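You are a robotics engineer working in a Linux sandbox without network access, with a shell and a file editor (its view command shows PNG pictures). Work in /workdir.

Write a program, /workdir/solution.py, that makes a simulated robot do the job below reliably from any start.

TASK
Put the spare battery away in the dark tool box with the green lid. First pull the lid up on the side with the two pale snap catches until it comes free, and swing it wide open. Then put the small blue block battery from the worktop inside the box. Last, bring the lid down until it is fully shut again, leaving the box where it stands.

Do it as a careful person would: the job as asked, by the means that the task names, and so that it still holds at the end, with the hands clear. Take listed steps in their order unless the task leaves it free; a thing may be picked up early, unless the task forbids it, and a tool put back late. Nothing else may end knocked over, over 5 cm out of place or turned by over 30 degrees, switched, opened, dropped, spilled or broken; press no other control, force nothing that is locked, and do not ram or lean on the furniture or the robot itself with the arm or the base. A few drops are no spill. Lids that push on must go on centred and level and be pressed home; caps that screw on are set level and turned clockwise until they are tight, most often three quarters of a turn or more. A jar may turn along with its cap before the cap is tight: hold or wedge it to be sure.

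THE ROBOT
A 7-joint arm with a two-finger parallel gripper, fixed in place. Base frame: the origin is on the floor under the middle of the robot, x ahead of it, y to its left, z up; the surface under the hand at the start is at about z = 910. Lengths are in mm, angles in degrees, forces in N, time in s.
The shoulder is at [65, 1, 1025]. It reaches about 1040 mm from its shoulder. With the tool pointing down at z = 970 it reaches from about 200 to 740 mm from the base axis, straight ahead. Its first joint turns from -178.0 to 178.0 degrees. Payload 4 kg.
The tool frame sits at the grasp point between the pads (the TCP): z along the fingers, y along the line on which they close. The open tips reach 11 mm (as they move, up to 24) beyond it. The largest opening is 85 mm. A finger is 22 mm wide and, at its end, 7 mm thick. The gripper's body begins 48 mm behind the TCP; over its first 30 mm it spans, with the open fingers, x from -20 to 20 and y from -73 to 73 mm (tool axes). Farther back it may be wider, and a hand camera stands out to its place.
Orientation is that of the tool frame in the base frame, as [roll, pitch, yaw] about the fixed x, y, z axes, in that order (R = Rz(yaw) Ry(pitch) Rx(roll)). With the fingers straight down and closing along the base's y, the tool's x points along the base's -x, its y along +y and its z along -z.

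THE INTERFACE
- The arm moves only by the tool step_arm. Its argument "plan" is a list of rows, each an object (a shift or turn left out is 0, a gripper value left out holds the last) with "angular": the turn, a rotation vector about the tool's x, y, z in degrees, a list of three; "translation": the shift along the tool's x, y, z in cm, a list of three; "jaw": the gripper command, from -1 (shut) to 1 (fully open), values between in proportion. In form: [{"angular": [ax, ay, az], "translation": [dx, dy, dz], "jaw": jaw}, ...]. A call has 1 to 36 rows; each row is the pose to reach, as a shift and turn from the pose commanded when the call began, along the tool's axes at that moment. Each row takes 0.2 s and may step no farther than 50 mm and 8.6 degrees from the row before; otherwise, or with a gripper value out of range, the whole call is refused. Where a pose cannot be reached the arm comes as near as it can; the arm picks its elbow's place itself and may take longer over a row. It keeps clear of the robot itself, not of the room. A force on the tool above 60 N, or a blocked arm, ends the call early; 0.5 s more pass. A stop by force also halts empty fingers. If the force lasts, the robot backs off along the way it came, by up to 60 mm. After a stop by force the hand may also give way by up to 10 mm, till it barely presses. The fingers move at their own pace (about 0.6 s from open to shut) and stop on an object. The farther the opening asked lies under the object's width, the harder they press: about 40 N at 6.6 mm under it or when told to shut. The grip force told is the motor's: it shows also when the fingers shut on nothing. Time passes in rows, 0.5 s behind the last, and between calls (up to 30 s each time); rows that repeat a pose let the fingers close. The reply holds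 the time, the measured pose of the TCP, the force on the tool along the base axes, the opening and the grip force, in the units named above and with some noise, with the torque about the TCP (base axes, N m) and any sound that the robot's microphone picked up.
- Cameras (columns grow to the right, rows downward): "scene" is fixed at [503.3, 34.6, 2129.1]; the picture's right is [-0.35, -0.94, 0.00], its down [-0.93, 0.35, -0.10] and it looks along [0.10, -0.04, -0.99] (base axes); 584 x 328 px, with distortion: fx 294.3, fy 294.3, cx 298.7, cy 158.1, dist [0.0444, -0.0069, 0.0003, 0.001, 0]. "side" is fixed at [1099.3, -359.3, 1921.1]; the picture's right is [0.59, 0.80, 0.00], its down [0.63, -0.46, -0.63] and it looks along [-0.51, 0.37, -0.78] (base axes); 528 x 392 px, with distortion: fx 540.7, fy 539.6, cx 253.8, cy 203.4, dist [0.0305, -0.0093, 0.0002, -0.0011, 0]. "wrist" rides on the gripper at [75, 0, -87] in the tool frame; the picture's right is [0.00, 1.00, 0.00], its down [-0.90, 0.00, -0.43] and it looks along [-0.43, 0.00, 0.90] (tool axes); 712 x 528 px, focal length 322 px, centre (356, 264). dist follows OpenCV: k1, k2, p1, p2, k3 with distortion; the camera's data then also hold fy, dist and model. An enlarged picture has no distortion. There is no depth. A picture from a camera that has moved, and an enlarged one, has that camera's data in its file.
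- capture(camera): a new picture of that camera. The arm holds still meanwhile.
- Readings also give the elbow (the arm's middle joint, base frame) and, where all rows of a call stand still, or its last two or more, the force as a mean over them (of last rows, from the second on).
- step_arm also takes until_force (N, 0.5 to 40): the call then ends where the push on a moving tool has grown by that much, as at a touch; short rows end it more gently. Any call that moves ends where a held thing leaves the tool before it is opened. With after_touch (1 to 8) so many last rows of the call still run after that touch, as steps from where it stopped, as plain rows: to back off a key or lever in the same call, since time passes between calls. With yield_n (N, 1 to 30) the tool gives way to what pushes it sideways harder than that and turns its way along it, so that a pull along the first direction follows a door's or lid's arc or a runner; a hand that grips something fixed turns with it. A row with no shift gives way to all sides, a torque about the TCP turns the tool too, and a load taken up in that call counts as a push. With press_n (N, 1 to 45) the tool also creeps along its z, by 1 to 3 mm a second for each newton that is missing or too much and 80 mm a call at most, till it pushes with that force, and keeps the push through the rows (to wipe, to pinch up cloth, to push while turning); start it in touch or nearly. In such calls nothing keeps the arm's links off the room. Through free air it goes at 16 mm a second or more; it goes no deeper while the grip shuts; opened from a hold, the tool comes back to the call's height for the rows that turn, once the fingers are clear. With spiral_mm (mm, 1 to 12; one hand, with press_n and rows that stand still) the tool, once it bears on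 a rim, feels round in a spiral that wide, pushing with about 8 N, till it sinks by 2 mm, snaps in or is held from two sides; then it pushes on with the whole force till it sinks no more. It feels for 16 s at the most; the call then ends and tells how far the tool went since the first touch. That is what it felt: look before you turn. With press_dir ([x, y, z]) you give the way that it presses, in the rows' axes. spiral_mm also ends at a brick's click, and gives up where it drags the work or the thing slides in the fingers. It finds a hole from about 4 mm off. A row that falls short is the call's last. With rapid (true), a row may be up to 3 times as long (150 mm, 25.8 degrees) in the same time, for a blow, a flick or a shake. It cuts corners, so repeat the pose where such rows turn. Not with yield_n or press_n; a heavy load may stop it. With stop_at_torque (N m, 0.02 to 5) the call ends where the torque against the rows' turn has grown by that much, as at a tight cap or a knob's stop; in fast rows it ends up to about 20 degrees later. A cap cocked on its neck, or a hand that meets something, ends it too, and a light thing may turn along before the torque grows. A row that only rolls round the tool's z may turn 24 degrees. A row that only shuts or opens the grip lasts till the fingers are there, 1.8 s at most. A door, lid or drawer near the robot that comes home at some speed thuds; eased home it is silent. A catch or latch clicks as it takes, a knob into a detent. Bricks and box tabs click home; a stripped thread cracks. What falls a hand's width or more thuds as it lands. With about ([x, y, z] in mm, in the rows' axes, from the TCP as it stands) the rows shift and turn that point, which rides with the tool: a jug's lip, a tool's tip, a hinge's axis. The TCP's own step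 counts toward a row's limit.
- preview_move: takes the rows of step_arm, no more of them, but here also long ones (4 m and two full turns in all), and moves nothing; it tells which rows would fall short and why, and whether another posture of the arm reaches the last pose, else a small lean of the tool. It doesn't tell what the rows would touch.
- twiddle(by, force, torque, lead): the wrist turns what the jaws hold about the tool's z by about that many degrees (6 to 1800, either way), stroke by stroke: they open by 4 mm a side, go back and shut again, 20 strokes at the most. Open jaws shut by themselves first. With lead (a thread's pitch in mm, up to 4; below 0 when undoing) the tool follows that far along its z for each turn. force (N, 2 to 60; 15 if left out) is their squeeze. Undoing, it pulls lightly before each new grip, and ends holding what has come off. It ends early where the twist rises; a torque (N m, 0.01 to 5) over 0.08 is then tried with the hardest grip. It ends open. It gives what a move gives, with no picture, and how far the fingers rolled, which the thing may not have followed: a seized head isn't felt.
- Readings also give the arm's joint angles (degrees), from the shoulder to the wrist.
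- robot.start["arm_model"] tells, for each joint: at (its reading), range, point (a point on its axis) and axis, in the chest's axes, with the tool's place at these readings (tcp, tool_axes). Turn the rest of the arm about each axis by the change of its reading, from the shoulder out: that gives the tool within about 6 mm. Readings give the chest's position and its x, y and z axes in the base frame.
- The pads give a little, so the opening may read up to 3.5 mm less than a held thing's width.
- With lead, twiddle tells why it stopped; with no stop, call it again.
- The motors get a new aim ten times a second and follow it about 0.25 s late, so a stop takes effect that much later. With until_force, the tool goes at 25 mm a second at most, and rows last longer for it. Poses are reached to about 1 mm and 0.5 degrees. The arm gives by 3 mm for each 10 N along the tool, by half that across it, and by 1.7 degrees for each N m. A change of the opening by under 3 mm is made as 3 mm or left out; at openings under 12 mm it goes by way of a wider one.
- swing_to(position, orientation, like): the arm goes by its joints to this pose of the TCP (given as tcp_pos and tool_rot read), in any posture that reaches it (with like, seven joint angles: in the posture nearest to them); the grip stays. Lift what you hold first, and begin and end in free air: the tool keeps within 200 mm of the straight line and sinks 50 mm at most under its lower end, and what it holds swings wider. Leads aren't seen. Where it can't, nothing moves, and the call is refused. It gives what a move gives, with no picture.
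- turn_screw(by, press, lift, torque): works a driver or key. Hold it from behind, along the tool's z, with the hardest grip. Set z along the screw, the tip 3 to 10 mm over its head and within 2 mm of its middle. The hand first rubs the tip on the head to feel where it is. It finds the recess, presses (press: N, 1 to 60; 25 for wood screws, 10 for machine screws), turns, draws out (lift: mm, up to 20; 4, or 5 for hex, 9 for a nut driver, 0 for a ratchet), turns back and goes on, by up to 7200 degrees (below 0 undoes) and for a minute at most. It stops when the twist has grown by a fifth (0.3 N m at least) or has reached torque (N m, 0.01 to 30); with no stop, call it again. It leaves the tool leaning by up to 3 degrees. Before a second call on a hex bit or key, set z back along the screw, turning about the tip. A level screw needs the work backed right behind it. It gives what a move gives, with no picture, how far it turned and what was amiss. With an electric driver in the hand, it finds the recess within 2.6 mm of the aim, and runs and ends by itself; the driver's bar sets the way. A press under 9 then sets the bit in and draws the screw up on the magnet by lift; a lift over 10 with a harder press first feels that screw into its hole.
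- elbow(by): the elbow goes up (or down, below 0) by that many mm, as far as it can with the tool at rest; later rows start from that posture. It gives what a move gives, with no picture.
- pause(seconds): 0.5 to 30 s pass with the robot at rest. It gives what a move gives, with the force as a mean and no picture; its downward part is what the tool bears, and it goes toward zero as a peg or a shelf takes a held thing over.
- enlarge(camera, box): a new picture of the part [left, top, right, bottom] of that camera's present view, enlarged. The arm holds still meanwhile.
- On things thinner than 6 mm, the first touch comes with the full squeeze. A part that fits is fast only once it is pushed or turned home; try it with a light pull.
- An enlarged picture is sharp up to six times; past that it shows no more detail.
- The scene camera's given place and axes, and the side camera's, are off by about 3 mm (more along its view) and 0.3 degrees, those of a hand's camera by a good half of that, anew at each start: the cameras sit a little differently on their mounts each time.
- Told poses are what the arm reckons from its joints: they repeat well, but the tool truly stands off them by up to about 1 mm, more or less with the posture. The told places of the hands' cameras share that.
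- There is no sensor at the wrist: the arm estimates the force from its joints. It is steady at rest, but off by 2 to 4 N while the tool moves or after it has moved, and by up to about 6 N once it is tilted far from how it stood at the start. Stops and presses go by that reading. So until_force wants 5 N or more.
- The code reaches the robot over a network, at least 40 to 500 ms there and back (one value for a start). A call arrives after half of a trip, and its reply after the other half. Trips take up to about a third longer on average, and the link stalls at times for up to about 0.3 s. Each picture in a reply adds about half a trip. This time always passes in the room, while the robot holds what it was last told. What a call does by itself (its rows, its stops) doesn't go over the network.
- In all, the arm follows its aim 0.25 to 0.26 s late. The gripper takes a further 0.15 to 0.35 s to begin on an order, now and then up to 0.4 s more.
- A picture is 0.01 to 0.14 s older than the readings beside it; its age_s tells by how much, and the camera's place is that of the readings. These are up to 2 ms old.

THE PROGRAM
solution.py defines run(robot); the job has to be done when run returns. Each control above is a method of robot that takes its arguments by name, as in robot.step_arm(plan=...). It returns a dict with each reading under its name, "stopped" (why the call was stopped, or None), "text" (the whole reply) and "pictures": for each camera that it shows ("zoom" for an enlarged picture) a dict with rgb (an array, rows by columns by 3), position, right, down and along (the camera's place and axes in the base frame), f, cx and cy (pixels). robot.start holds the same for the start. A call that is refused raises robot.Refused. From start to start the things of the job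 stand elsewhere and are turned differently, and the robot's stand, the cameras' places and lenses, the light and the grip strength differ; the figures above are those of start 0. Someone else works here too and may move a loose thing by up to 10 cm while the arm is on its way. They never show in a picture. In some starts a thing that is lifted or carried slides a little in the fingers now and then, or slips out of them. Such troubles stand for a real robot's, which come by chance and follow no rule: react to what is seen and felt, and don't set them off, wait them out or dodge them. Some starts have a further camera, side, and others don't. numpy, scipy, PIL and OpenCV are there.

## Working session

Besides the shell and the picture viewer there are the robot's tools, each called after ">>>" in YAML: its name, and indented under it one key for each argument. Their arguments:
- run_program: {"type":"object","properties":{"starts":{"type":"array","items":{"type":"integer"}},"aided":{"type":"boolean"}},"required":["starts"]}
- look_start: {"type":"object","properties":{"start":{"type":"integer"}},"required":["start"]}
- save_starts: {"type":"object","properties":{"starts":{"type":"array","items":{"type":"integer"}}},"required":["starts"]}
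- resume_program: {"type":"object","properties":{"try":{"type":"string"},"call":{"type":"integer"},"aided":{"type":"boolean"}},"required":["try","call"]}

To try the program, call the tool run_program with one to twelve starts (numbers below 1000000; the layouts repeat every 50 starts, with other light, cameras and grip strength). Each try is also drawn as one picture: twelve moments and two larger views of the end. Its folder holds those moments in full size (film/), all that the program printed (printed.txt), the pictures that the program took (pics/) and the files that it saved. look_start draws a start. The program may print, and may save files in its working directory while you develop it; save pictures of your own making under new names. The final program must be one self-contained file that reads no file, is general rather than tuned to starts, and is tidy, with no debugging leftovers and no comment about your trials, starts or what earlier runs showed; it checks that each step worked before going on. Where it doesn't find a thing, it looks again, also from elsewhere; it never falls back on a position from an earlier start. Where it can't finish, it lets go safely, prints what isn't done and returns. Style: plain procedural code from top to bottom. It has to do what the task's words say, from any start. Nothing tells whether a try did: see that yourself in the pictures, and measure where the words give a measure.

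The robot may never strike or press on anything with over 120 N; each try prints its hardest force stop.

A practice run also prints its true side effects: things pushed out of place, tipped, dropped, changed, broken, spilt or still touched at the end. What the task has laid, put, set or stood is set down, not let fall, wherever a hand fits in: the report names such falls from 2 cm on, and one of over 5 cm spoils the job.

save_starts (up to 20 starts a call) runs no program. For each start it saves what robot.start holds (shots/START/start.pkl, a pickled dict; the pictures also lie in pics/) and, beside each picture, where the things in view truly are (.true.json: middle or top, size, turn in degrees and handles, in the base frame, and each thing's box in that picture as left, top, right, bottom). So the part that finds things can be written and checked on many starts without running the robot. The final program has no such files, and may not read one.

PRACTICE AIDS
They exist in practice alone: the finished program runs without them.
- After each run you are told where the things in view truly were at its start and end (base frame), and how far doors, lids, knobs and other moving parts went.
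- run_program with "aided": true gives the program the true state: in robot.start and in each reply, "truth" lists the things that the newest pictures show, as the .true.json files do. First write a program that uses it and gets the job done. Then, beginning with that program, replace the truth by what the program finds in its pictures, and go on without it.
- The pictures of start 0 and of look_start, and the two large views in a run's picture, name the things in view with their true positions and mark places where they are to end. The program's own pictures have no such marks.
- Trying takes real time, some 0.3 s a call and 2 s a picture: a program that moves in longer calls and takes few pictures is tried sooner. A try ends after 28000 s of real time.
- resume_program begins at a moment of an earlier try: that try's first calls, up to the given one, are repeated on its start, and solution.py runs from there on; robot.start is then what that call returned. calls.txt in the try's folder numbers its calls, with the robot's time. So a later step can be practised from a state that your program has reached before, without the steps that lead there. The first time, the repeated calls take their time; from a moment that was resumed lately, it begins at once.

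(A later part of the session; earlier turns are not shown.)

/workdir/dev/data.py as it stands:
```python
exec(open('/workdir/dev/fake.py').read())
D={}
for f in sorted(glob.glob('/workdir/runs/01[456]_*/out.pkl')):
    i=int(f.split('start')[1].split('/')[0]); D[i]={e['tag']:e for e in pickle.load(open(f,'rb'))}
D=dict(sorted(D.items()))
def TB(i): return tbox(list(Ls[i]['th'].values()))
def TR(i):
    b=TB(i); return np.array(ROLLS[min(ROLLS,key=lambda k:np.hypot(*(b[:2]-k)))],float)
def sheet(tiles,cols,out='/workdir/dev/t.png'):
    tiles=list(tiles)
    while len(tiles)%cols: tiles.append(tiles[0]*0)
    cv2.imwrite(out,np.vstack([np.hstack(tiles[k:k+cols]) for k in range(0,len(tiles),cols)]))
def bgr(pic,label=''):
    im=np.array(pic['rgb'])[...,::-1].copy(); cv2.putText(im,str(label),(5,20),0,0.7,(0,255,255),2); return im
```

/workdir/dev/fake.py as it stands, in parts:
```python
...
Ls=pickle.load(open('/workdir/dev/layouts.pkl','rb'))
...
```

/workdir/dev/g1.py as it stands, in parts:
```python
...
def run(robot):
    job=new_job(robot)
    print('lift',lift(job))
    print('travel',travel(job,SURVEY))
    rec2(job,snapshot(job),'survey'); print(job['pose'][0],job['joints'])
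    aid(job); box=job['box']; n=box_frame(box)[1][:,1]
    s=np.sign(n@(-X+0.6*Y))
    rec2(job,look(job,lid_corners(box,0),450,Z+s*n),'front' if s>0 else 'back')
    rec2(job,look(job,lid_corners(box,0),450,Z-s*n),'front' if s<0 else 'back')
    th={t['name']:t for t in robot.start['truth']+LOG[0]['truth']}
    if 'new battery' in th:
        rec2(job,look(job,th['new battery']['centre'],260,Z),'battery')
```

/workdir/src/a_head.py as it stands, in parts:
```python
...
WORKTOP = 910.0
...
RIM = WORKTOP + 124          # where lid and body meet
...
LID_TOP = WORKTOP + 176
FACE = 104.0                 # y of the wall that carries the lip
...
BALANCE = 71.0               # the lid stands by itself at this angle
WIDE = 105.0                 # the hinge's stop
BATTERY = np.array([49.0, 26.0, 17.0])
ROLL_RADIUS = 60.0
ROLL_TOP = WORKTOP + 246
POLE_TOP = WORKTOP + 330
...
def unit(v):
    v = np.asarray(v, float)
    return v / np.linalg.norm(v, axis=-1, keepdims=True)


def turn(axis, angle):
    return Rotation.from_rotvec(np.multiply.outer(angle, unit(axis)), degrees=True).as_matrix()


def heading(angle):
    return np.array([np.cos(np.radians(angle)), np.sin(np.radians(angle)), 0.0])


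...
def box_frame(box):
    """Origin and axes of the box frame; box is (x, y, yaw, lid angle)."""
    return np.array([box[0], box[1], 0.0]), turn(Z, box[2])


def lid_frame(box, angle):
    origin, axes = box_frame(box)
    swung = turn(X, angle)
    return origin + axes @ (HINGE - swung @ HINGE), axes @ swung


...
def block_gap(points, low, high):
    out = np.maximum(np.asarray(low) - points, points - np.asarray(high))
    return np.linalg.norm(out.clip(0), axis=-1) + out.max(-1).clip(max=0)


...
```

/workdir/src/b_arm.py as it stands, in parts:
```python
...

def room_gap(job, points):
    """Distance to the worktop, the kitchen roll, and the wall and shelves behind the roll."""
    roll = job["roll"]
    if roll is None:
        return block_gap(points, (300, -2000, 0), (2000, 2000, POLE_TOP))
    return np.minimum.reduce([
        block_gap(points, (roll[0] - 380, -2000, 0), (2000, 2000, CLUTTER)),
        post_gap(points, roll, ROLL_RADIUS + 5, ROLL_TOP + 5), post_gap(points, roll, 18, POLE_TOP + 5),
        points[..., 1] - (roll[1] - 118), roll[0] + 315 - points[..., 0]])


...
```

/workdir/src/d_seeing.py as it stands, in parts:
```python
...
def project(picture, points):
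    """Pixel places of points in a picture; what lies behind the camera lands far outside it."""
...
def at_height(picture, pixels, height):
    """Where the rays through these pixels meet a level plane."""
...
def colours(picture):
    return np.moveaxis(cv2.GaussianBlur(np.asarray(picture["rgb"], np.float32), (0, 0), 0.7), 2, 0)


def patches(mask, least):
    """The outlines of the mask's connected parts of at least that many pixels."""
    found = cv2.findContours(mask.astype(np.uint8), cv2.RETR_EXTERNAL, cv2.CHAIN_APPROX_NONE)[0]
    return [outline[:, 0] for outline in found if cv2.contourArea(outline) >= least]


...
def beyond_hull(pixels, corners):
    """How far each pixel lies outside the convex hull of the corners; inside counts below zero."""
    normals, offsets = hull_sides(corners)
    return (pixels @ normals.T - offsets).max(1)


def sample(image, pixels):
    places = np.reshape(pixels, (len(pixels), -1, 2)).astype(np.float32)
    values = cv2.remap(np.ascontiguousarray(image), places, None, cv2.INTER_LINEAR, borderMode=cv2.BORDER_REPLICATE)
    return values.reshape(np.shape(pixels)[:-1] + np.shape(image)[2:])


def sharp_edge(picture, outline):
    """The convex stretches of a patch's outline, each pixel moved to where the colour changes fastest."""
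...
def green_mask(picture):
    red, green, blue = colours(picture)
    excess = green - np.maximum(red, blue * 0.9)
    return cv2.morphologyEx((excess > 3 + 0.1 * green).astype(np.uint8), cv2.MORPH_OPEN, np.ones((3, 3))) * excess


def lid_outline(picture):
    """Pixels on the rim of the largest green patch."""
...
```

View /workdir/dev/t.png

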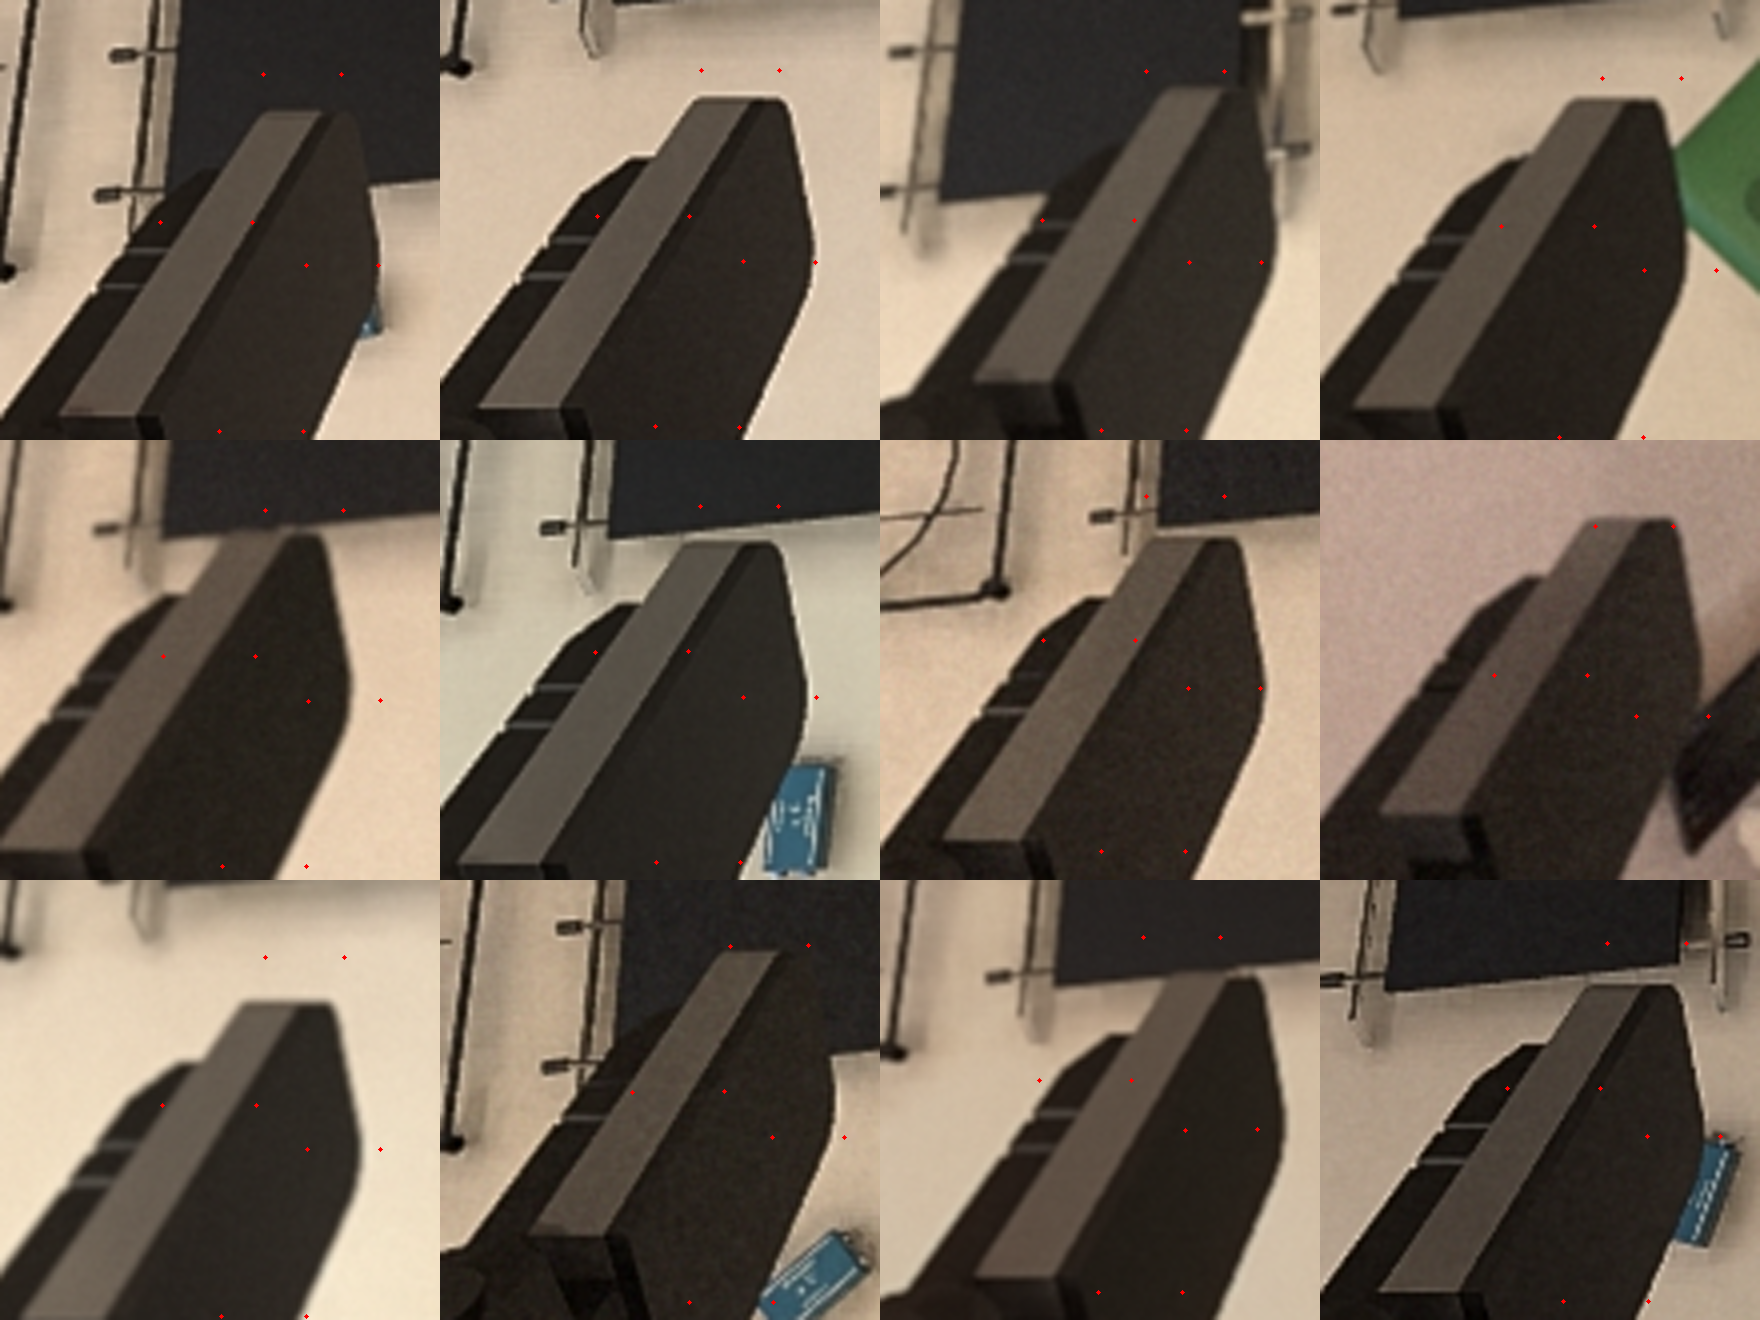

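```bash
cd /workdir && cat > dev/bundle.py <<'EOF'
exec(open('/workdir/dev/data.py').read())
def shape(p):
    a0,b0,z1,a1,b1,z2,s,r0,r1,zr=p
    lv=[(a0,b0,zr,r0)]+[(a1-s*(1-np.cos(t)),b1-s*(1-np.cos(t)),z1+(z2-z1)*np.sin(t),r1) for t in np.radians([0,22,45,68,90])]
    t=np.radians(np.linspace(0,90,5))
    return np.array([[sx*(a-r+r*np.cos(k)),sy*(b-r+r*np.sin(k)),RIM+z] for a,b,z,r in lv for k in t for sx in(1,-1) for sy in (1,-1)])
def remount(pic,m):
    A=np.array([pic[k] for k in('right','down','along')]); B=Rotation.from_rotvec(m[3:],degrees=True).as_matrix()@A
    return dict(pic,position=pic['position']+m[:3]@A,right=B[0],down=B[1],along=B[2])
S=np.array([1.8,1.8,2.5,.18,.18,.18])
O={i:{t:lid_outline(D[i][t]['pic']) for t in('survey','front','back')} for i in D}
def res(i,P,b,m,tags,w=0.12):
    o,A=lid_frame(b,0); out=[]
    for t in tags:
        if len(O[i][t])>60: out.append(beyond_hull(O[i][t],project(remount(D[i][t]['pic'],m*S),o+P@A.T)))
    e=np.concatenate(out); return np.r_[w*np.sign(e)*np.sqrt(np.log1p((e/0.7)**2)),m]
p=np.array([197,101,34.7,198.4,102.9,55,13.9,5,13.7,-1]); M={i:np.zeros(6) for i in D}; T=('survey','front','back')
for it in range(6):
    P=shape(p)
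    for i in D: M[i]=least_squares(lambda m:res(i,P,TB(i),m,T,0.3),M[i]).x
    def f(x):
        P=shape(x); return np.concatenate([res(i,P,TB(i),M[i],T) for i in D])
    r=least_squares(f,p,max_nfev=8); p=r.x; print(p,r.cost,(np.array(list(M.values()))*S).mean(0).round(2).tolist(),(np.array(list(M.values()))*S).std(0).round(2).tolist())
P=shape(p)
for tags in (('front',),('survey','front'),('survey','back'),T):
  for w in (0.01,0.1,0.3):
    E=[]
    for i in D:
        b=TB(i); r=least_squares(lambda x:res(i,P,b+[*x[:3],0],x[3:],tags,w),np.zeros(9),x_scale=[2,2,.5]+[1]*6); E.append([*(r.x[:2]@box_frame(b)[1][:2,:2]),r.x[2]])
    E=np.array(E); print(tags,w,E.mean(0),np.sqrt((E**2).mean(0)),np.abs(E).max(0))
EOF
time python3 dev/bundle.py
```

```text
[197.7 101.3  34.7 198.2 102.7  54.6  12.    7.2  14.7  -1. ] 199.04681950084105 [-0.15, -0.54, 0.68, -0.01, -0.01, 0.01] [1.1, 1.46, 2.39, 0.1, 0.13, 0.11]
[198.1 101.6  35.5 198.  102.4  54.4  11.2   8.2  14.4  -0.9] 195.842092076577 [-0.09, -0.46, 0.59, -0.01, -0.0, 0.01] [1.1, 1.47, 2.34, 0.1, 0.13, 0.11]
[198.2 101.7  36.  197.9 102.3  54.4  10.9   8.6  14.3  -1. ] 194.2335697632971 [-0.06, -0.41, 0.52, -0.01, 0.0, 0.01] [1.07, 1.46, 2.32, 0.11, 0.13, 0.11]
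[198.4 101.8  36.4 197.8 102.3  54.4  10.7   8.8  14.2  -1. ] 193.17266429199879 [-0.05, -0.36, 0.43, -0.01, 0.0, 0.01] [1.06, 1.45, 2.31, 0.11, 0.13, 0.11]
[198.4 102.   36.5 197.8 102.2  54.3  10.3   9.2  14.1  -0.9] 192.52098305071817 [-0.05, -0.33, 0.34, -0.01, 0.0, 0.01] [1.06, 1.45, 2.31, 0.11, 0.13, 0.12]
[198.5 102.   36.6 197.8 102.2  54.2  10.1   9.2  14.1  -0.9] 192.1014415605975 [-0.06, -0.29, 0.26, -0.01, 0.0, 0.01] [1.06, 1.45, 2.31, 0.11, 0.13, 0.12]
('front',) 0.01 [-0.  -0.6 -0.1] [2.1 2.5 0.3] [4. 4. 1.]
('front',) 0.1 [ 0.2 -0.4 -0. ] [1.8 2.3 0.3] [3.6 4.  0.9]
('front',) 0.3 [ 0.1 -0.  -0. ] [1.7 2.5 0.2] [3.3 5.6 0.9]
('survey', 'front') 0.01 [-0.1 -0.1 -0. ] [1.6 2.1 0.2] [3.  4.3 0.7]
('survey', 'front') 0.1 [-0.   0.1 -0. ] [1.3 1.8 0.2] [3.3 3.  0.7]
('survey', 'front') 0.3 [ 0.2 -0.1 -0. ] [1.3 1.5 0.2] [3.7 2.9 0.6]
('survey', 'back') 0.01 [ 0.3 -0.2 -0. ] [1.6 2.3 0.2] [3.4 4.6 0.5]
('survey', 'back') 0.1 [ 0.3 -0.2 -0. ] [1.7 1.9 0.2] [5.3 3.6 0.5]
('survey', 'back') 0.3 [ 0.3 -0.1 -0. ] [1.7 1.7 0.2] [5.8 3.7 0.6]
('survey', 'front', 'back') 0.01 [ 0.2 -0.2 -0. ] [1.5 2.2 0.2] [3.1 4.1 0.6]
('survey', 'front', 'back') 0.1 [ 0.1 -0.1 -0. ] [1.3 1.6 0.2] [2.7 3.8 0.6]
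('survey', 'front', 'back') 0.3 [ 0.1 -0.2 -0. ] [1.2 1.4 0.2] [3.  3.8 0.4]
real	0m25.570s
user	0m30.064s
sys	0m0.272s
```

```bash
cd /workdir && cat > dev/bat.py <<'EOF'
exec(open('/workdir/dev/data.py').read())
tiles=[]
for i in D:
    c=np.array(Ls[i]['th']['new battery']['centre']) if 'new battery' in Ls[i]['th'] else None
    for tag,key,r in (('battery','pic',60),('battery','scene',20)):
        if tag not in D[i]: continue
        pic=D[i][tag][key]; q=project(pic,c); im=cv2.getRectSubPix(bgr(pic),(2*r,2*r),tuple(map(float,q))); im=cv2.resize(im,(200,200),interpolation=cv2.INTER_CUBIC); cv2.putText(im,str(i),(5,20),0,0.6,(0,0,255),2); tiles.append(im)
sheet(tiles,10)
EOF
python3 dev/bat.py
```

```text
(no output)
```

View /workdir/dev/t.png

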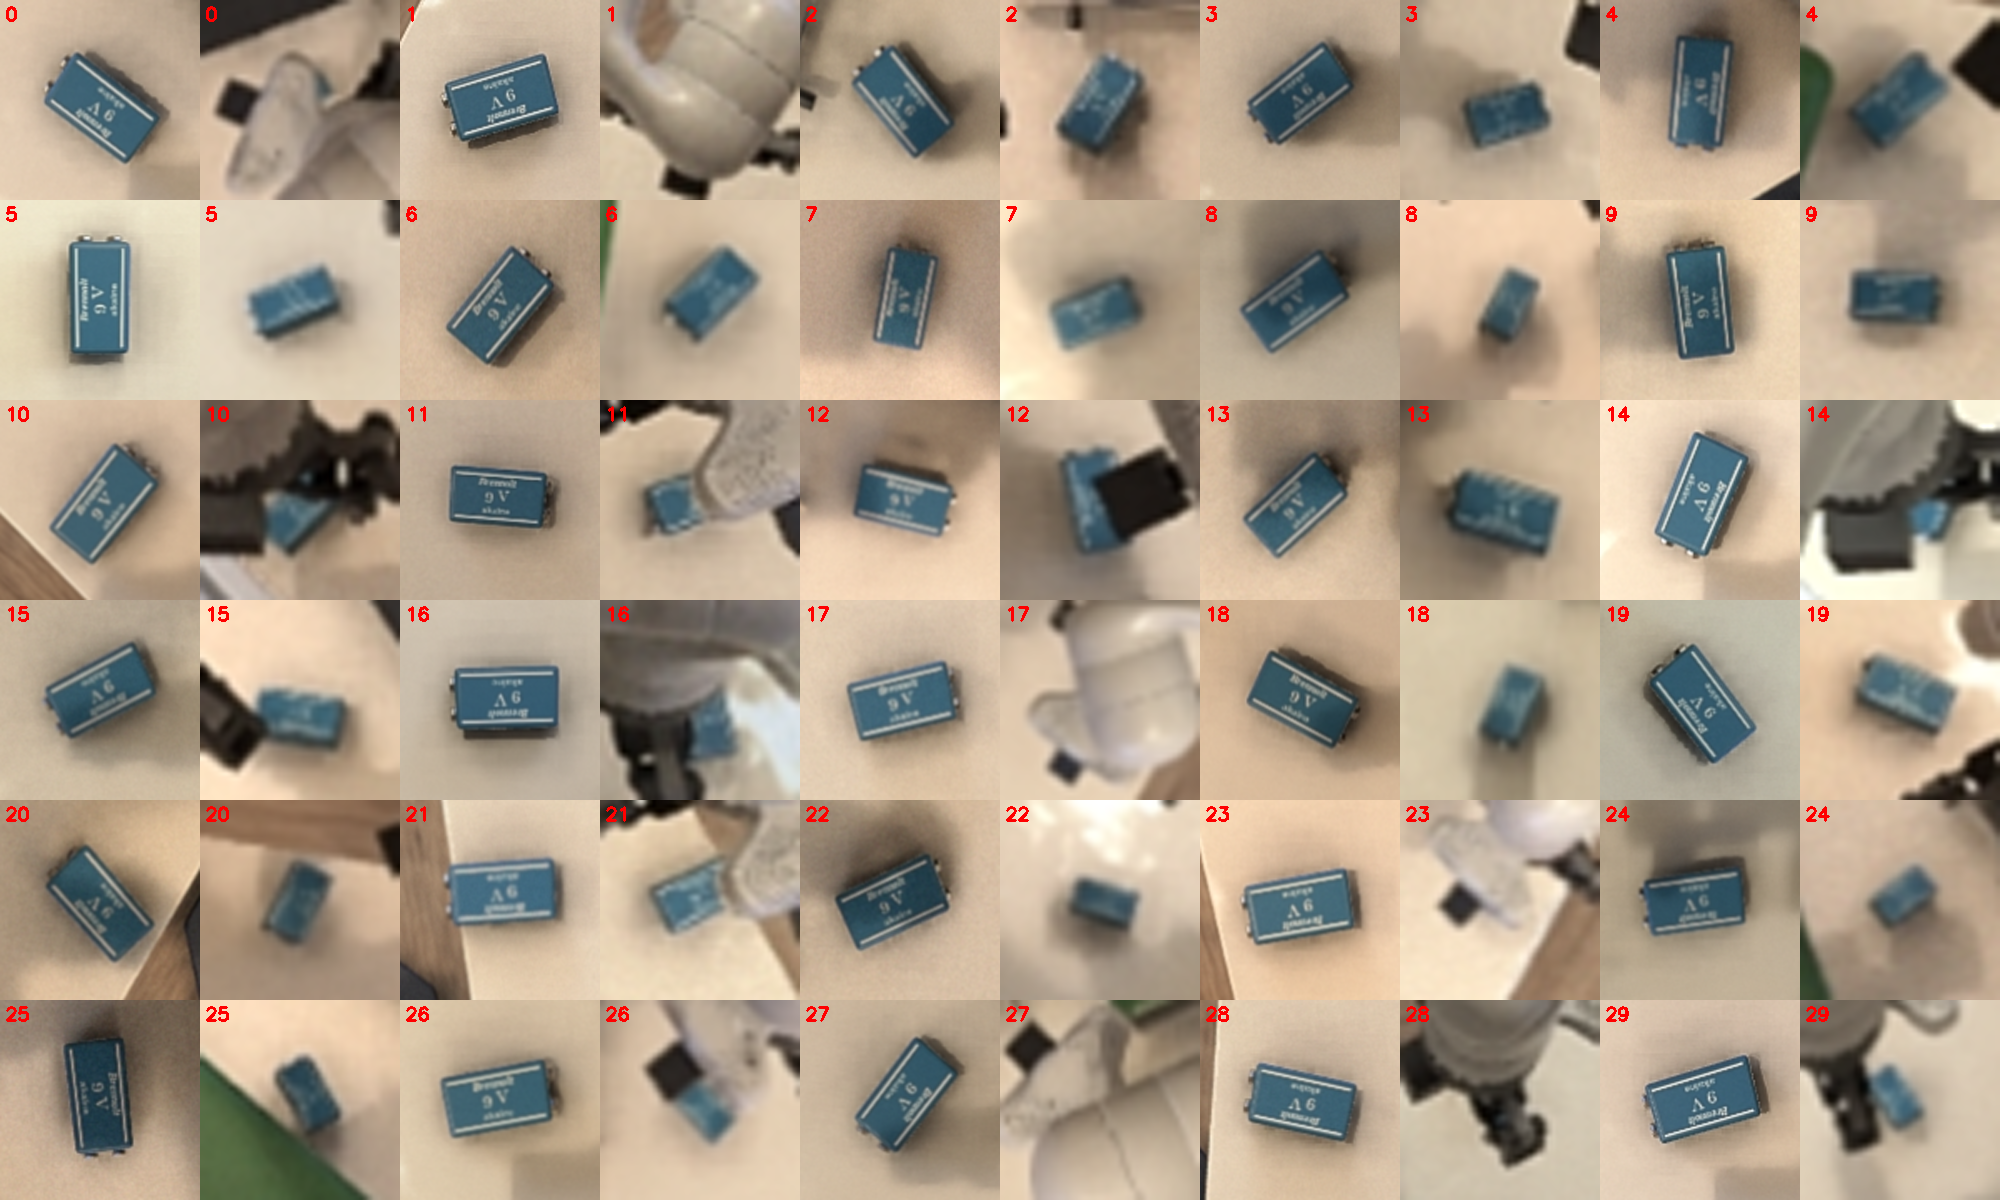

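```bash
cd /workdir && python3 - <<'EOF'
s=open('src/d_seeing.py').read()
s=s.rstrip()+'''


def lid_shape():
    """Points on the lid in its own frame: a block with rounded corners and shoulders."""
    cos, sin = heading(0)[0] * np.cos(np.linspace(0, np.pi / 2, 5)), np.sin(np.linspace(0, np.pi / 2, 5))
    levels = [(0, -1)] + list(zip(10 - 10 * cos, 36.6 + 17.6 * sin))
    quarter = np.array([[186.2 - inset + 12 * c, 90.2 - inset + 12 * s, RIM + z]
                        for inset, z in levels for c, s in zip(cos, sin)])
    return np.vstack([quarter * (x, y, 1) for x in (1, -1) for y in (1, -1)])


def on_lid(box, points, angle=None):
    origin, axes = lid_frame(box, box[3] if angle is None else angle)
    return origin + points @ axes.T


def fit_box(views, guess, known=None):
    """The box that best explains the lid's outlines, and the share of them that it explains.

    A guess with the lid shut keeps it shut. The box leaves a known place only for a clearly better fit.
    """
    shape = lid_shape()

    def misses(box):
        return np.concatenate([beyond_hull(outline, project(picture, on_lid(box, shape))) for picture, outline in views])

    def residuals(free):
        box = np.append(free, guess[len(free):])
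        return misses(box) if known is None else np.append(misses(box), [(box - known)[:3] * (0.5, 0.5, 2)] * 15)

    free = np.array(guess[:4 if guess[3] else 3], float)
    for scale in (8, 1):
        free = least_squares(residuals, free, loss="cauchy", f_scale=scale, x_scale=[3, 3, 1, 1][:len(free)],
                             ftol=1e-4, max_nfev=30).x
    box = np.append(free, guess[len(free):])
    return box, np.mean(np.exp(-(misses(box) / 2.5) ** 2))


def lid_views(pictures):
    views = [(picture, lid_outline(picture)) for picture in pictures]
    return [view for view in views if len(view[1]) >= 20]


def see_shut_box(pictures):
    """The shut box, found with no idea of where it is; its catches may be on either long side."""
    views, fits = lid_views(pictures), []
    for picture, outline in views:
        middle, _, yaw = cv2.minAreaRect(at_height(picture, outline, LID_TOP - 15)[:, :2].astype(np.float32))
        fits += [fit_box(views, [*middle, yaw + quarter, 0]) for quarter in (0, 90)]
    box, support = max(fits, key=lambda fit: fit[1], default=(None, 0))
    return box if support > 0.4 else None


def see_box(pictures, known):
    """The box near where it was, with its lid at any angle."""
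    views = lid_views(pictures)
    if not views:
        return None
    fits = [fit_box(views, [*known[:3], angle], known if angle else None) for angle in (0, 35, BALANCE, WIDE)]
    box, support = max((fit for fit in fits if fit[0][3] == 0 or 5 < fit[0][3] < WIDE + 8),
                       key=lambda fit: fit[1] - min(np.linalg.norm((fit[0] - known)[:3]), 40) / 200)
    return np.append(box[:3], min(box[3], WIDE)) if support > 0.4 else None


def catch_side(picture, box):
    """1 if the catches are on the box's +y side, -1 if on the other, 0 if the picture does not tell."""
    origin, axes = box_frame(box)
    facing = np.sign((picture["position"] - origin) @ axes[:, 1])
    green = (green_mask(picture) > 0).astype(np.float32)

    def green_share(along):
        wall = [[end * x, facing * FACE, RIM + z] for end in (1, -1) for x in along for z in (10, 14, 18)]
        return sample(green, project(picture, on_lid(box, np.array(wall)))).mean()

    foot, top = project(picture, on_lid(box, np.array([[0, facing * FACE, RIM + z] for z in (0, 30)])))
    steepness = abs(unit(picture["position"] - on_lid(box, np.array([0, facing * FACE, RIM]))) @ axes[:, 1])
    if np.linalg.norm(top - foot) < 6 or steepness < 0.2 or green_share((55, 65, 75, 165, 175)) < 0.8:
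        return 0
    at_catches = green_share((112, 120, 128))
    return facing if at_catches < 0.35 else -facing if at_catches > 0.8 else 0


def roll_likeness(picture, places):
    """How much the picture looks like the white roll on its black pole and foot at each place."""
    grey = np.mean(colours(picture), axis=0)
    around = np.array([heading(angle) for angle in range(0, 360, 20)])

    def greys(points):
        return sample(grey, project(picture, places[:, None] + points))

    top = np.quantile(greys(np.vstack([r * around + ROLL_TOP * Z for r in (36, 53)])), 0.3, axis=1)
    beside = np.median(greys(67 * around + ROLL_TOP * Z), axis=1)
    pole = greys(np.linspace(ROLL_TOP, POLE_TOP - 10, 8)[:, None] * Z).mean(1)
    foot = np.sort(greys(73 * around + (WORKTOP + 12) * Z), axis=1)[:, :7].mean(1)
    return (np.minimum(top - pole, top - foot) + (top - beside).clip(-30, 30)) / np.quantile(grey, 0.9)


def see_roll(pictures):
    middle = np.array([700.0, 0.0, 0.0])
    for reach, step in (((300, 700), 8), ((10, 10), 2)):
        grid = np.mgrid[-reach[0]:reach[0] + 1:step, -reach[1]:reach[1] + 1:step, 0:1].reshape(3, -1).T
        likeness = np.mean([roll_likeness(picture, middle + grid).clip(0) for picture in pictures], axis=0)
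        middle = middle + grid[np.argmax(likeness)]
    return middle[:2] if likeness.max() > 0.3 else None


def spot_battery(job, picture):
    """Place and outline of the largest teal patch that lies on the worktop and is no larger than the battery."""
    red, green, blue = colours(picture)
    teal = (blue - red > 8 + 0.15 * blue) & (green - red > 3 + 0.08 * blue) & (blue > green - 3)
    spots = []
    for outline in patches(cv2.morphologyEx(teal.astype(np.uint8), cv2.MORPH_CLOSE, np.ones((5, 5))), 15):
        places = at_height(picture, outline, WORKTOP + 10)
        area = cv2.contourArea(cv2.convexHull(places[:, :2].astype(np.float32)))
        if 200 < area < 4000 and worktop_margin(job, places.mean(0)) > -15:
            spots.append((area, places.mean(0), outline))
    return max(spots, key=lambda spot: spot[0])[1:] if spots else (None, None)


def battery_corners(battery):
    corners = np.array(list(itertools.product((-0.5, 0.5), (-0.5, 0.5), (0, 1)))) * battery["size"]
    return battery["foot"] + corners @ turn(Z, battery["yaw"]).T


def see_battery(job, picture):
    """The battery as it lies on any of its faces, or None where the picture does not show all of it."""
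    place, outline = spot_battery(job, picture)
    edge = [] if place is None else sharp_edge(picture, outline)
    if len(edge) < 30:
        return None
    pixel = np.linalg.norm(place - picture["position"]) / picture["f"]

    def battery(free, size, floor):
        return {"foot": np.append(free[:2], floor), "yaw": free[2], "size": size}

    def misses(free, size, floor):
        corners = project(picture, battery_corners(battery(free, size, floor)))
        return pixel * np.append(beyond_hull(edge, corners), [(beyond_hull(corners, edge) - 1).clip(0)] * 8)

    best = 1.3, None
    for order, floor in itertools.product(([0, 1, 2], [0, 2, 1], [1, 2, 0]), (WORKTOP, WORKTOP + 24)):
        size = BATTERY[order]
        middle, _, yaw = cv2.minAreaRect(at_height(picture, edge, floor + size[2] / 2)[:, :2].astype(np.float32))
        for quarter in (0, 90):
            fit = least_squares(misses, [*middle, yaw + quarter], args=(size, floor), loss="soft_l1", max_nfev=20)
            miss = np.abs(fit.fun).mean() + 0.15 * (floor > WORKTOP) + 0.1 * (order[2] != 2)
            best = min(best, (miss, battery(fit.x, size, floor)), key=lambda pair: pair[0])
    return best[1]


def dark_share(picture, points):
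    """The share of the points that fall on something dark, as trivets and the hob are."""
    grey = np.mean(colours(picture), axis=0)
    return np.mean(sample(grey, project(picture, points)) < 0.35 * np.quantile(grey, 0.85))

'''
s=s.replace("heading(0)[0] * ","")
open('src/d_seeing.py','w').write(s)
s=open('src/b_arm.py').read()
s=s.replace('''def room_gap(job''','''def worktop_margin(job, points):
    """How far points lie within the worktop's edges; the kitchen roll marks its corner by the wall."""
    x, y = points[..., 0] - job["roll"][0], points[..., 1] - job["roll"][1]
    return np.minimum.reduce([x + 350, 315 - x, y + 125])


def room_gap(job''')
s=s.replace('''        return block_gap(points, (300, -2000, 0), (2000, 2000, POLE_TOP))
    return np.minimum.reduce([''','''        return np.minimum(block_gap(points, (300, -2000, 0), (2000, 2000, POLE_TOP)), points[..., 1] + 520)
    return np.minimum.reduce([''')
open('src/b_arm.py','w').write(s)
s=open('src/a_head.py').read()
s=s.replace("[49.0, 26.0, 17.0]","[45.5, 26.0, 17.0]")
open('src/a_head.py','w').write(s)
EOF
cat > dev/ptest.py <<'EOF'
exec(open('/workdir/dev/data.py').read())
np.set_printoptions(precision=1,suppress=True,linewidth=200)
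def berr(b,t,mod=180):
    if b is None: return None
    return np.r_[(b-t)[:2]@box_frame(t)[1][:2,:2],(b[2]-t[2]+mod/2)%mod-mod/2,b[3]-t[3]].round(1)
for i in D:
    t0=time.time(); d=D[i]; t=TB(i); sv=[d['survey']['pic'],d['survey']['scene']]
    r=see_roll(sv); t1=time.time()
    b=see_shut_box(sv); t2=time.time()
    out=[i,'roll',None if r is None else r-TR(i),[roll_likeness(p,np.array([[*TR(i),0]])).round(2)[0] for p in sv],'box',berr(b,t)]
    for tag in('front','back'):
        f=see_box([d[tag]['pic']],t+[5,-4,1,0]); out+=[tag,berr(f,t),catch_side(d[tag]['pic'],f)]
    t3=time.time()
    job={'roll':TR(i)}; tb=Ls[i]['th']['new battery']; 
    bt=see_battery(job,d['battery']['pic']); t4=time.time()
    out+=['bat',None if bt is None else (bt['foot']-[*tb['centre'][:2],910],round((bt['yaw']-tb['yaw']+90)%180-90),bt['size'][2])]
    for p in sv:
        s=spot_battery(job,p)[0]; out+=[None if s is None else round(np.linalg.norm(s[:2]-tb['centre'][:2]))]
    print(*out,np.diff([t0,t1,t2,t3,t4]))
EOF
python3 dev/ptest.py 2>&1 | sed 's/np.float[0-9]*//g; s/array//g'
```

```text
0 roll [-2.  4.] [(0.87), (0.91)] box [ 4.3  2.2 -0.   0. ] front [ 1.4 -3.2  0.1  0. ] 0 back [-3.8  4.6  0.1  0. ] 0 bat (([-1.4, -3.4,  0. ]), -1, (26.0)) None 4 [0.2 0.1 0.1 0.1]
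1 roll [0. 8.] [(0.87), (0.89)] box [-0.9 -1.1  0.4  0. ] front [-2.2 -0.7  0.   0. ] 0 back [ 1.1 -1.7  0.2  0. ] 1.0 bat None None 7 [0.1 0.1 0.1 0.1]
2 roll [-4. 10.] [(0.86), (-0.14)] box [-1.   0.  -0.1  0. ] front [-5.5  0.1 -0.1  0. ] 0 back [-1.6  1.4 -0.6  0. ] 0 bat (([-0.4, -1.9,  0. ]), 0, (26.0)) 2 2 [0.1 0.1 0.1 0.1]
3 roll [6. 6.] [(0.95), (0.68)] box [-0.9  2.1  0.   0. ] front [-0.8  3.1  0.3  0. ] 0 back [0.4 5.9 1.9 0. ] 0 bat (([1.5, 1.3, 0. ]), 0, (26.0)) None 10 [0.1 0.1 0.1 0.1]
4 roll [42.  6.] [(-0.14), (-0.48)] box [-0.8  1.8 -0.3  0. ] front [-0.2 -1.3 -0.6  0. ] 1.0 back [ 1.4 -2.7 -0.1  0. ] 0 bat (([ 1.9, -1. ,  0. ]), -1, (26.0)) 2 0 [0.1 0.1 0.1 0.1]
5 roll [8. 2.] [(0.92), (-0.06)] box [ 1.3  1.9 -0.   0. ] front [ 1.9 -2.8 -0.1  0. ] 0 back [ 2.5 -0.8  0.3  0. ] 0 bat None 2 3 [0.1 0.1 0.2 0.1]
6 roll [-4.  0.] [(0.87), (0.71)] box [-3.5 -3.9 -0.1  0. ] front [ 3.6 -3.4 -0.   0. ] 0 back [ 0.4 -3.4 -0.2  0. ] 0 bat (([-1. , -3.6,  0. ]), 0, (26.0)) 6 7 [0.1 0.1 0.1 0.1]
7 roll [-12.  -2.] [(0.68), (0.74)] box [-4.7  1.2  0.6  0. ] front [-2.3 -2.6 -0.9  0. ] 1.0 back [ 2.6 -2.1 -0.6  0. ] 0 bat (([-2.3, -1.3,  0. ]), 1, (26.0)) 3 9 [0.1 0.1 0.1 0.1]
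8 roll [4. 0.] [(0.79), (0.81)] box [ 0.1 -1.9  0.1  0. ] front [-2.  -2.3 -0.1  0. ] 0 back [ 1.8 -0.5 -0.1  0. ] 0 bat (([-1.2,  2.6,  0. ]), 0, (26.0)) 4 7 [0.1 0.1 0.1 0.1]
9 roll [-8.  6.] [(0.95), (0.88)] box [ 1.5  0.5 -0.1  0. ] front [ 1.5  3.  -0.2  0. ] 0 back [ 0.7 -0.7 -0.   0. ] 0 bat (([-0.2,  1.7,  0. ]), -2, (26.0)) 2 None [0.1 0.1 0.1 0.1]
10 roll [-10.   0.] [(0.94), (0.77)] box [-2.6  2.6  0.3  0. ] front [-1.9  4.   0.4  0. ] 1.0 back [-2.5  1.8  0.3  0. ] 0 bat (([-0.3, -2.3,  0. ]), 2, (26.0)) None None [0.1 0.1 0.1 0.1]
11 roll [2. 6.] [(0.92), (0.88)] box [ 1.2  0.4 -0.1  0. ] front [2.  1.  0.1 0. ] 0 back [0.9 6.8 1.2 0. ] 0 bat (([-0.2,  1.7,  0. ]), 1, (26.0)) 1 3 [0.1 0.1 0.1 0.1]
12 roll [-6.  4.] [(0.89), (0.8)] box [ 1.7  3.1 -0.1  0. ] front [ 1.9 -7.7  0.7  0. ] 0 back [-2.7  3.6 -0.2  0. ] 0 bat (([-1.6, -1.8,  0. ]), 1, (26.0)) 3 1 [0.1 0.1 0.2 0.1]
13 roll [-2. 10.] [(0.86), (0.94)] box [ 1.5  3.3 -0.1  0. ] front [-1.7 -3.6 -0.1  0. ] 0 back [ 6.1  2.4 -0.3  0. ] 0 bat (([-2.7,  2.4,  0. ]), -1, (26.0)) 4 6 [0.1 0.1 0.1 0.1]
14 roll [ 0. -8.] [(0.93), (0.68)] box [-0.7 -1.8  0.   0. ] front [-1.1 -0.8  0.   0. ] 0 back [-0.5 -0.2 -0.1  0. ] 1.0 bat None None None [0.1 0.1 0.1 0.1]
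15 roll [-6.  6.] [(0.9), (0.12)] box [-2.4 -1.7 -0.1  0. ] front [-2.8 -0.6  0.1  0. ] 0 back [-2.1 -1.9 -0.4  0. ] 0 bat (([2.6, 2. , 0. ]), 0, (26.0)) 6 9 [0.1 0.1 0.1 0.1]
16 roll [-2. 12.] [(0.9), (0.79)] box [-0.1  2.8  0.3  0. ] front [0.8 1.1 0.1 0. ] 0 back [1.6 3.5 0.7 0. ] 0 bat (([1.4, 2.1, 0. ]), 1, (26.0)) None 7 [0.1 0.1 0.1 0.1]
17 roll [0. 0.] [(0.87), (0.85)] box [ 1.6 -3.   0.1  0. ] front [ 3.1 -2.8  0.1  0. ] 1.0 back [ 8.  -7.2  0.   0. ] 1.0 bat (([1.2, 0.4, 0. ]), 2, (26.0)) 8 6 [0.1 0.1 0.1 0.1]
18 roll [ 4. -4.] [(0.86), (0.84)] box [-2.1  3.5 -0.1  0. ] front [ 0.3  4.2 -0.5  0. ] 0 back [ 0.7  0.6 -0.2  0. ] 0 bat (([-0.5, -1.8,  0. ]), 0, (26.0)) 4 8 [0.2 0.1 0.1 0.1]
19 roll [-2.  4.] [(0.9), (0.87)] box [2.3 0.6 0.2 0. ] front [-2.1 -1.   0.2  0. ] 0 back [-1.9  3.1  0.   0. ] 0 bat None None 5 [0.1 0.1 0.1 0.1]
20 roll [-2.  4.] [(0.89), (0.92)] box [-1.6 -3.  -0.2  0. ] front [-2.7 -2.2  0.1  0. ] 0 back [ 4.  -5.1 -0.1  0. ] 1.0 bat (([-0.9,  2. ,  0. ]), 2, (26.0)) 5 2 [0.1 0.1 0.1 0.1]
21 roll [-4.  0.] [(0.85), (0.88)] box [0.3 1.6 0.1 0. ] front [ 0.8  3.5 -0.   0. ] 0 back [-0.6  2.5  0.7  0. ] 1.0 bat (([2.8, 4.6, 0. ]), 2, (26.0)) None 2 [0.1 0.1 0.1 0.1]
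22 roll [2. 4.] [(0.81), (0.86)] box [-3.6 -2.9 -0.1  0. ] front [-2.2 -0.6 -0.2  0. ] 0 back [-0.9 -3.5 -0.3  0. ] 1.0 bat (([2.6, 2.8, 0. ]), -1, (26.0)) 6 4 [0.1 0.1 0.1 0.1]
23 roll [-10.   4.] [(0.88), (0.72)] box [-2.3  0.7  0.1  0. ] front [ 1.3 -3.6 -0.1  0. ] 0 back [ 0.8 -0.7 -0.2  0. ] 0 bat (([-0.4, -2.3,  0. ]), 0, (26.0)) 2 4 [0.1 0.1 0.1 0.1]
24 roll [-2.  4.] [(0.88), (0.88)] box [ 4.  -4.   0.2  0. ] front [-1.4 -3.4  0.3  0. ] 0 back [ 3.8 -0.8 -0.7  0. ] 0 bat (([0.8, 2.2, 0. ]), 1, (26.0)) 4 3 [0.1 0.1 0.1 0.1]
25 roll [ 0. 10.] [(0.83), (0.82)] box [ 1.8 -1.5 -0.1  0. ] front [-3.3 -2.4 -0.7  0. ] 0 back [ 0.6  1.7 -0.4  0. ] 0 bat (([0.5, 1.1, 0. ]), -1, (26.0)) 1 7 [0.1 0.1 0.1 0.1]
26 roll [-8.  6.] [(0.9), (0.67)] box [-0.7 -0.9  0.   0. ] front [ 1.1  0.  -0.4  0. ] 0 back [-2.6 -1.9  0.2  0. ] 0 bat (([-0.1,  1.6,  0. ]), 1, (26.0)) None 5 [0.1 0.1 0.1 0.1]
27 roll [-2. 10.] [(0.9), (0.88)] box [ 1.7 -1.1 -0.1  0. ] front [ 4.  -3.4 -0.3  0. ] 0 back [4.9 5.5 1.9 0. ] 0 bat (([ 1.6, -0.3,  0. ]), 0, (26.0)) 4 9 [0.1 0.1 0.1 0.1]
28 roll [-10.   8.] [(0.88), (0.81)] box [-1.6  1.4  0.   0. ] front [0.7 1.6 0.1 0. ] 0 back [-1.8  1.9 -0.2  0. ] 1.0 bat (([ 0.7, -0.8,  0. ]), -2, (26.0)) None 5 [0.1 0.1 0.1 0.1]
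29 roll [-8.  4.] [(0.87), (0.92)] box [ 0.2 -0.2  0.2  0. ] front [1.3 2.4 0.  0. ] 0 back [-0.3 -1.6  0.   0. ] 1.0 bat None None 4 [0.1 0.1 0.1 0.1]
```

```bash
cd /workdir && cat > dev/bundle2.py <<'EOF'
exec(open('/workdir/dev/data.py').read())
P=lid_shape()
def remount(pic,m):
    A=np.array([pic[k] for k in('right','down','along')]); B=Rotation.from_rotvec(m[3:],degrees=True).as_matrix()@A
    return dict(pic,position=pic['position']+m[:3]@A,right=B[0],down=B[1],along=B[2])
O={i:{t:lid_outline(D[i][t]['pic']) for t in('survey','front','back')} for i in D}
def res(i,b,m,tags,S,w,sc):
    out=[]
    for t in tags:
        if len(O[i][t])>60: out.append(beyond_hull(O[i][t],project(remount(D[i][t]['pic'],m*S),on_lid(b,P))))
    e=np.concatenate(out); return np.r_[w*sc*np.sign(e)*np.sqrt(np.log1p((e/sc)**2)),m]
for tags in (('front',),('back',),('survey','front'),('survey','back'),('survey','front','back')):
  for name,S in (('none',np.zeros(6)),('along',np.array([0,0,2.5,0,0,0])),('xyz',np.array([1.5,1.5,2.5,0,0,0])),('all',np.array([1.5,1.5,2.5,.15,.15,.15]))):
   for w,sc in ((0.3,1),(0.3,3)):
    E=[]
    for i in D:
        b=TB(i); x=np.r_[4,-4,1,np.zeros(6)]
        for s in (8,sc): x=least_squares(lambda x:res(i,b+[*x[:3],0],x[3:],tags,S,w,s),x,x_scale=[2,2,.5]+[1]*6,ftol=1e-5).x
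        E.append([*(x[:2]@box_frame(b)[1][:2,:2]),x[2]])
    E=np.array(E); print(tags,name,w,sc,E.mean(0),np.sqrt((E**2).mean(0)),np.abs(E).max(0))
EOF
time python3 dev/bundle2.py
```

```text
('front',) none 0.3 1 [-0.2 -0.8 -0.1] [2.2 2.9 0.3] [5.5 7.7 0.9]
('front',) none 0.3 3 [-0.1 -0.6 -0.1] [2.2 2.9 0.4] [5.1 7.3 0.9]
('front',) along 0.3 1 [-0.1 -0.5 -0. ] [2.2 2.8 0.3] [5.2 6.2 1. ]
('front',) along 0.3 3 [ 0.  -0.2 -0.1] [2.3 2.9 0.4] [5.  5.  1.1]
('front',) xyz 0.3 1 [-0.1 -0.5 -0. ] [2.3 2.8 0.3] [5.9 7.2 1. ]
('front',) xyz 0.3 3 [-0.1 -0.2 -0.1] [2.1 3.  0.5] [5.1 6.4 1.1]
('front',) all 0.3 1 [-0.2 -0.5 -0. ] [2.4 2.9 0.3] [6.4 7.6 1. ]
('front',) all 0.3 3 [-0.   0.  -0.1] [2.5 3.3 0.4] [5.9 7.9 1. ]
('back',) none 0.3 1 [0.6 0.4 0.1] [2.8 3.3 0.6] [8.  7.2 1.9]
('back',) none 0.3 3 [0.6 0.9 0. ] [2.6 3.2 0.7] [7.1 6.8 1.8]
('back',) along 0.3 1 [ 0.5 -0.   0.1] [2.6 3.7 0.6] [7.7 8.3 1.9]
('back',) along 0.3 3 [0.6 0.4 0. ] [2.5 3.8 0.7] [7.1 8.6 1.7]
('back',) xyz 0.3 1 [0.6 0.5 0.1] [2.6 3.2 0.6] [6.9 6.7 1.9]
('back',) xyz 0.3 3 [0.6 1.1 0. ] [2.6 3.3 0.7] [5.9 6.9 1.7]
('back',) all 0.3 1 [0.6 0.8 0.1] [2.8 3.3 0.6] [6.5 7.2 1.9]
('back',) all 0.3 3 [0.6 1.5 0. ] [2.7 3.6 0.6] [6.5 7.7 1.7]
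('survey', 'front') none 0.3 1 [-0.1 -0.1 -0. ] [1.7 2.1 0.2] [3.  4.3 0.7]
('survey', 'front') none 0.3 3 [-0.  -0.1 -0. ] [1.6 2.1 0.3] [3.5 4.3 0.7]
('survey', 'front') along 0.3 1 [ 0.1 -0.  -0. ] [1.9 2.1 0.2] [5.6 4.3 0.7]
('survey', 'front') along 0.3 3 [ 0.2 -0.  -0. ] [2.  2.1 0.3] [6.6 4.5 0.7]
('survey', 'front') xyz 0.3 1 [ 0.2  0.  -0. ] [1.3 1.6 0.2] [3.2 2.7 0.8]
('survey', 'front') xyz 0.3 3 [ 0.1  0.1 -0. ] [1.4 1.7 0.3] [3.9 3.4 0.8]
('survey', 'front') all 0.3 1 [ 0.1  0.  -0. ] [1.2 1.5 0.2] [3.4 2.9 0.7]
('survey', 'front') all 0.3 3 [ 0.1  0.1 -0. ] [1.5 1.7 0.2] [4.3 3.6 0.7]
('survey', 'back') none 0.3 1 [ 0.2 -0.2 -0. ] [1.7 2.4 0.2] [3.5 4.5 0.5]
('survey', 'back') none 0.3 3 [ 0.4  0.2 -0. ] [1.7 2.4 0.3] [4.  4.6 0.7]
('survey', 'back') along 0.3 1 [ 0.3 -0.1 -0. ] [1.7 2.4 0.2] [4.7 4.2 0.6]
('survey', 'back') along 0.3 3 [ 0.4  0.2 -0. ] [1.7 2.5 0.4] [4.9 5.  0.8]
('survey', 'back') xyz 0.3 1 [ 0.4 -0.2 -0.1] [1.8 1.8 0.2] [4.8 3.7 0.5]
('survey', 'back') xyz 0.3 3 [ 0.3  0.3 -0. ] [2.1 1.9 0.3] [4.9 4.  0.7]
('survey', 'back') all 0.3 1 [ 0.4 -0.1 -0. ] [1.8 1.8 0.2] [5.1 4.1 0.5]
('survey', 'back') all 0.3 3 [ 0.3  0.5 -0. ] [2.2 2.  0.3] [5.1 4.5 0.6]
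('survey', 'front', 'back') none 0.3 1 [ 0.1 -0.2 -0. ] [1.5 2.1 0.2] [3.1 4.  0.6]
('survey', 'front', 'back') none 0.3 3 [ 0.2  0.1 -0. ] [1.5 2.  0.3] [3.4 3.4 0.6]
('survey', 'front', 'back') along 0.3 1 [ 0.3 -0.1 -0. ] [1.6 2.1 0.2] [3.5 3.9 0.7]
('survey', 'front', 'back') along 0.3 3 [ 0.4  0.1 -0. ] [1.7 2.  0.3] [4.6 3.3 0.6]
('survey', 'front', 'back') xyz 0.3 1 [ 0.1 -0.2 -0. ] [1.4 1.5 0.2] [3.8 3.7 0.7]
('survey', 'front', 'back') xyz 0.3 3 [ 0.1  0.2 -0. ] [1.5 1.6 0.3] [3.6 3.8 0.6]
('survey', 'front', 'back') all 0.3 1 [ 0.1 -0.1 -0. ] [1.3 1.5 0.2] [3.8 3.7 0.5]
('survey', 'front', 'back') all 0.3 3 [ 0.2  0.2 -0. ] [1.5 1.7 0.2] [3.6 4.2 0.5]
real	0m41.232s
user	0m40.893s
sys	0m0.293s
```

```bash
cd /workdir && cat > dev/cs.py <<'EOF'
exec(open('/workdir/dev/data.py').read())
tiles=[]
for i,tag in [(0,'front'),(1,'front'),(5,'front'),(9,'front'),(13,'front'),(25,'front'),(2,'back'),(3,'back'),(26,'front')]:
    pic=D[i][tag]['pic']; b=see_box([pic],TB(i)); f=1 if tag=='front' else -1
    im=bgr(pic); g=green_mask(pic)>0; im[g]=im[g]*0.6+(100,0,0); im=cv2.resize(im,None,fx=2,fy=2)
    pts=project(pic,on_lid(b,np.array([[e*x,f*FACE,RIM+z] for e in(1,-1) for x in (55,65,75,112,120,128,165,175) for z in (10,14,18)])))
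    for q in pts: cv2.circle(im,tuple((q*2+0.5).round().astype(int)),1,(0,0,255),-1)
    tiles.append(cv2.getRectSubPix(im,(660,400),tuple(map(float,pts.mean(0)*2))))
sheet(tiles,3)
EOF
python3 dev/cs.py
```

```text
(no output)
```

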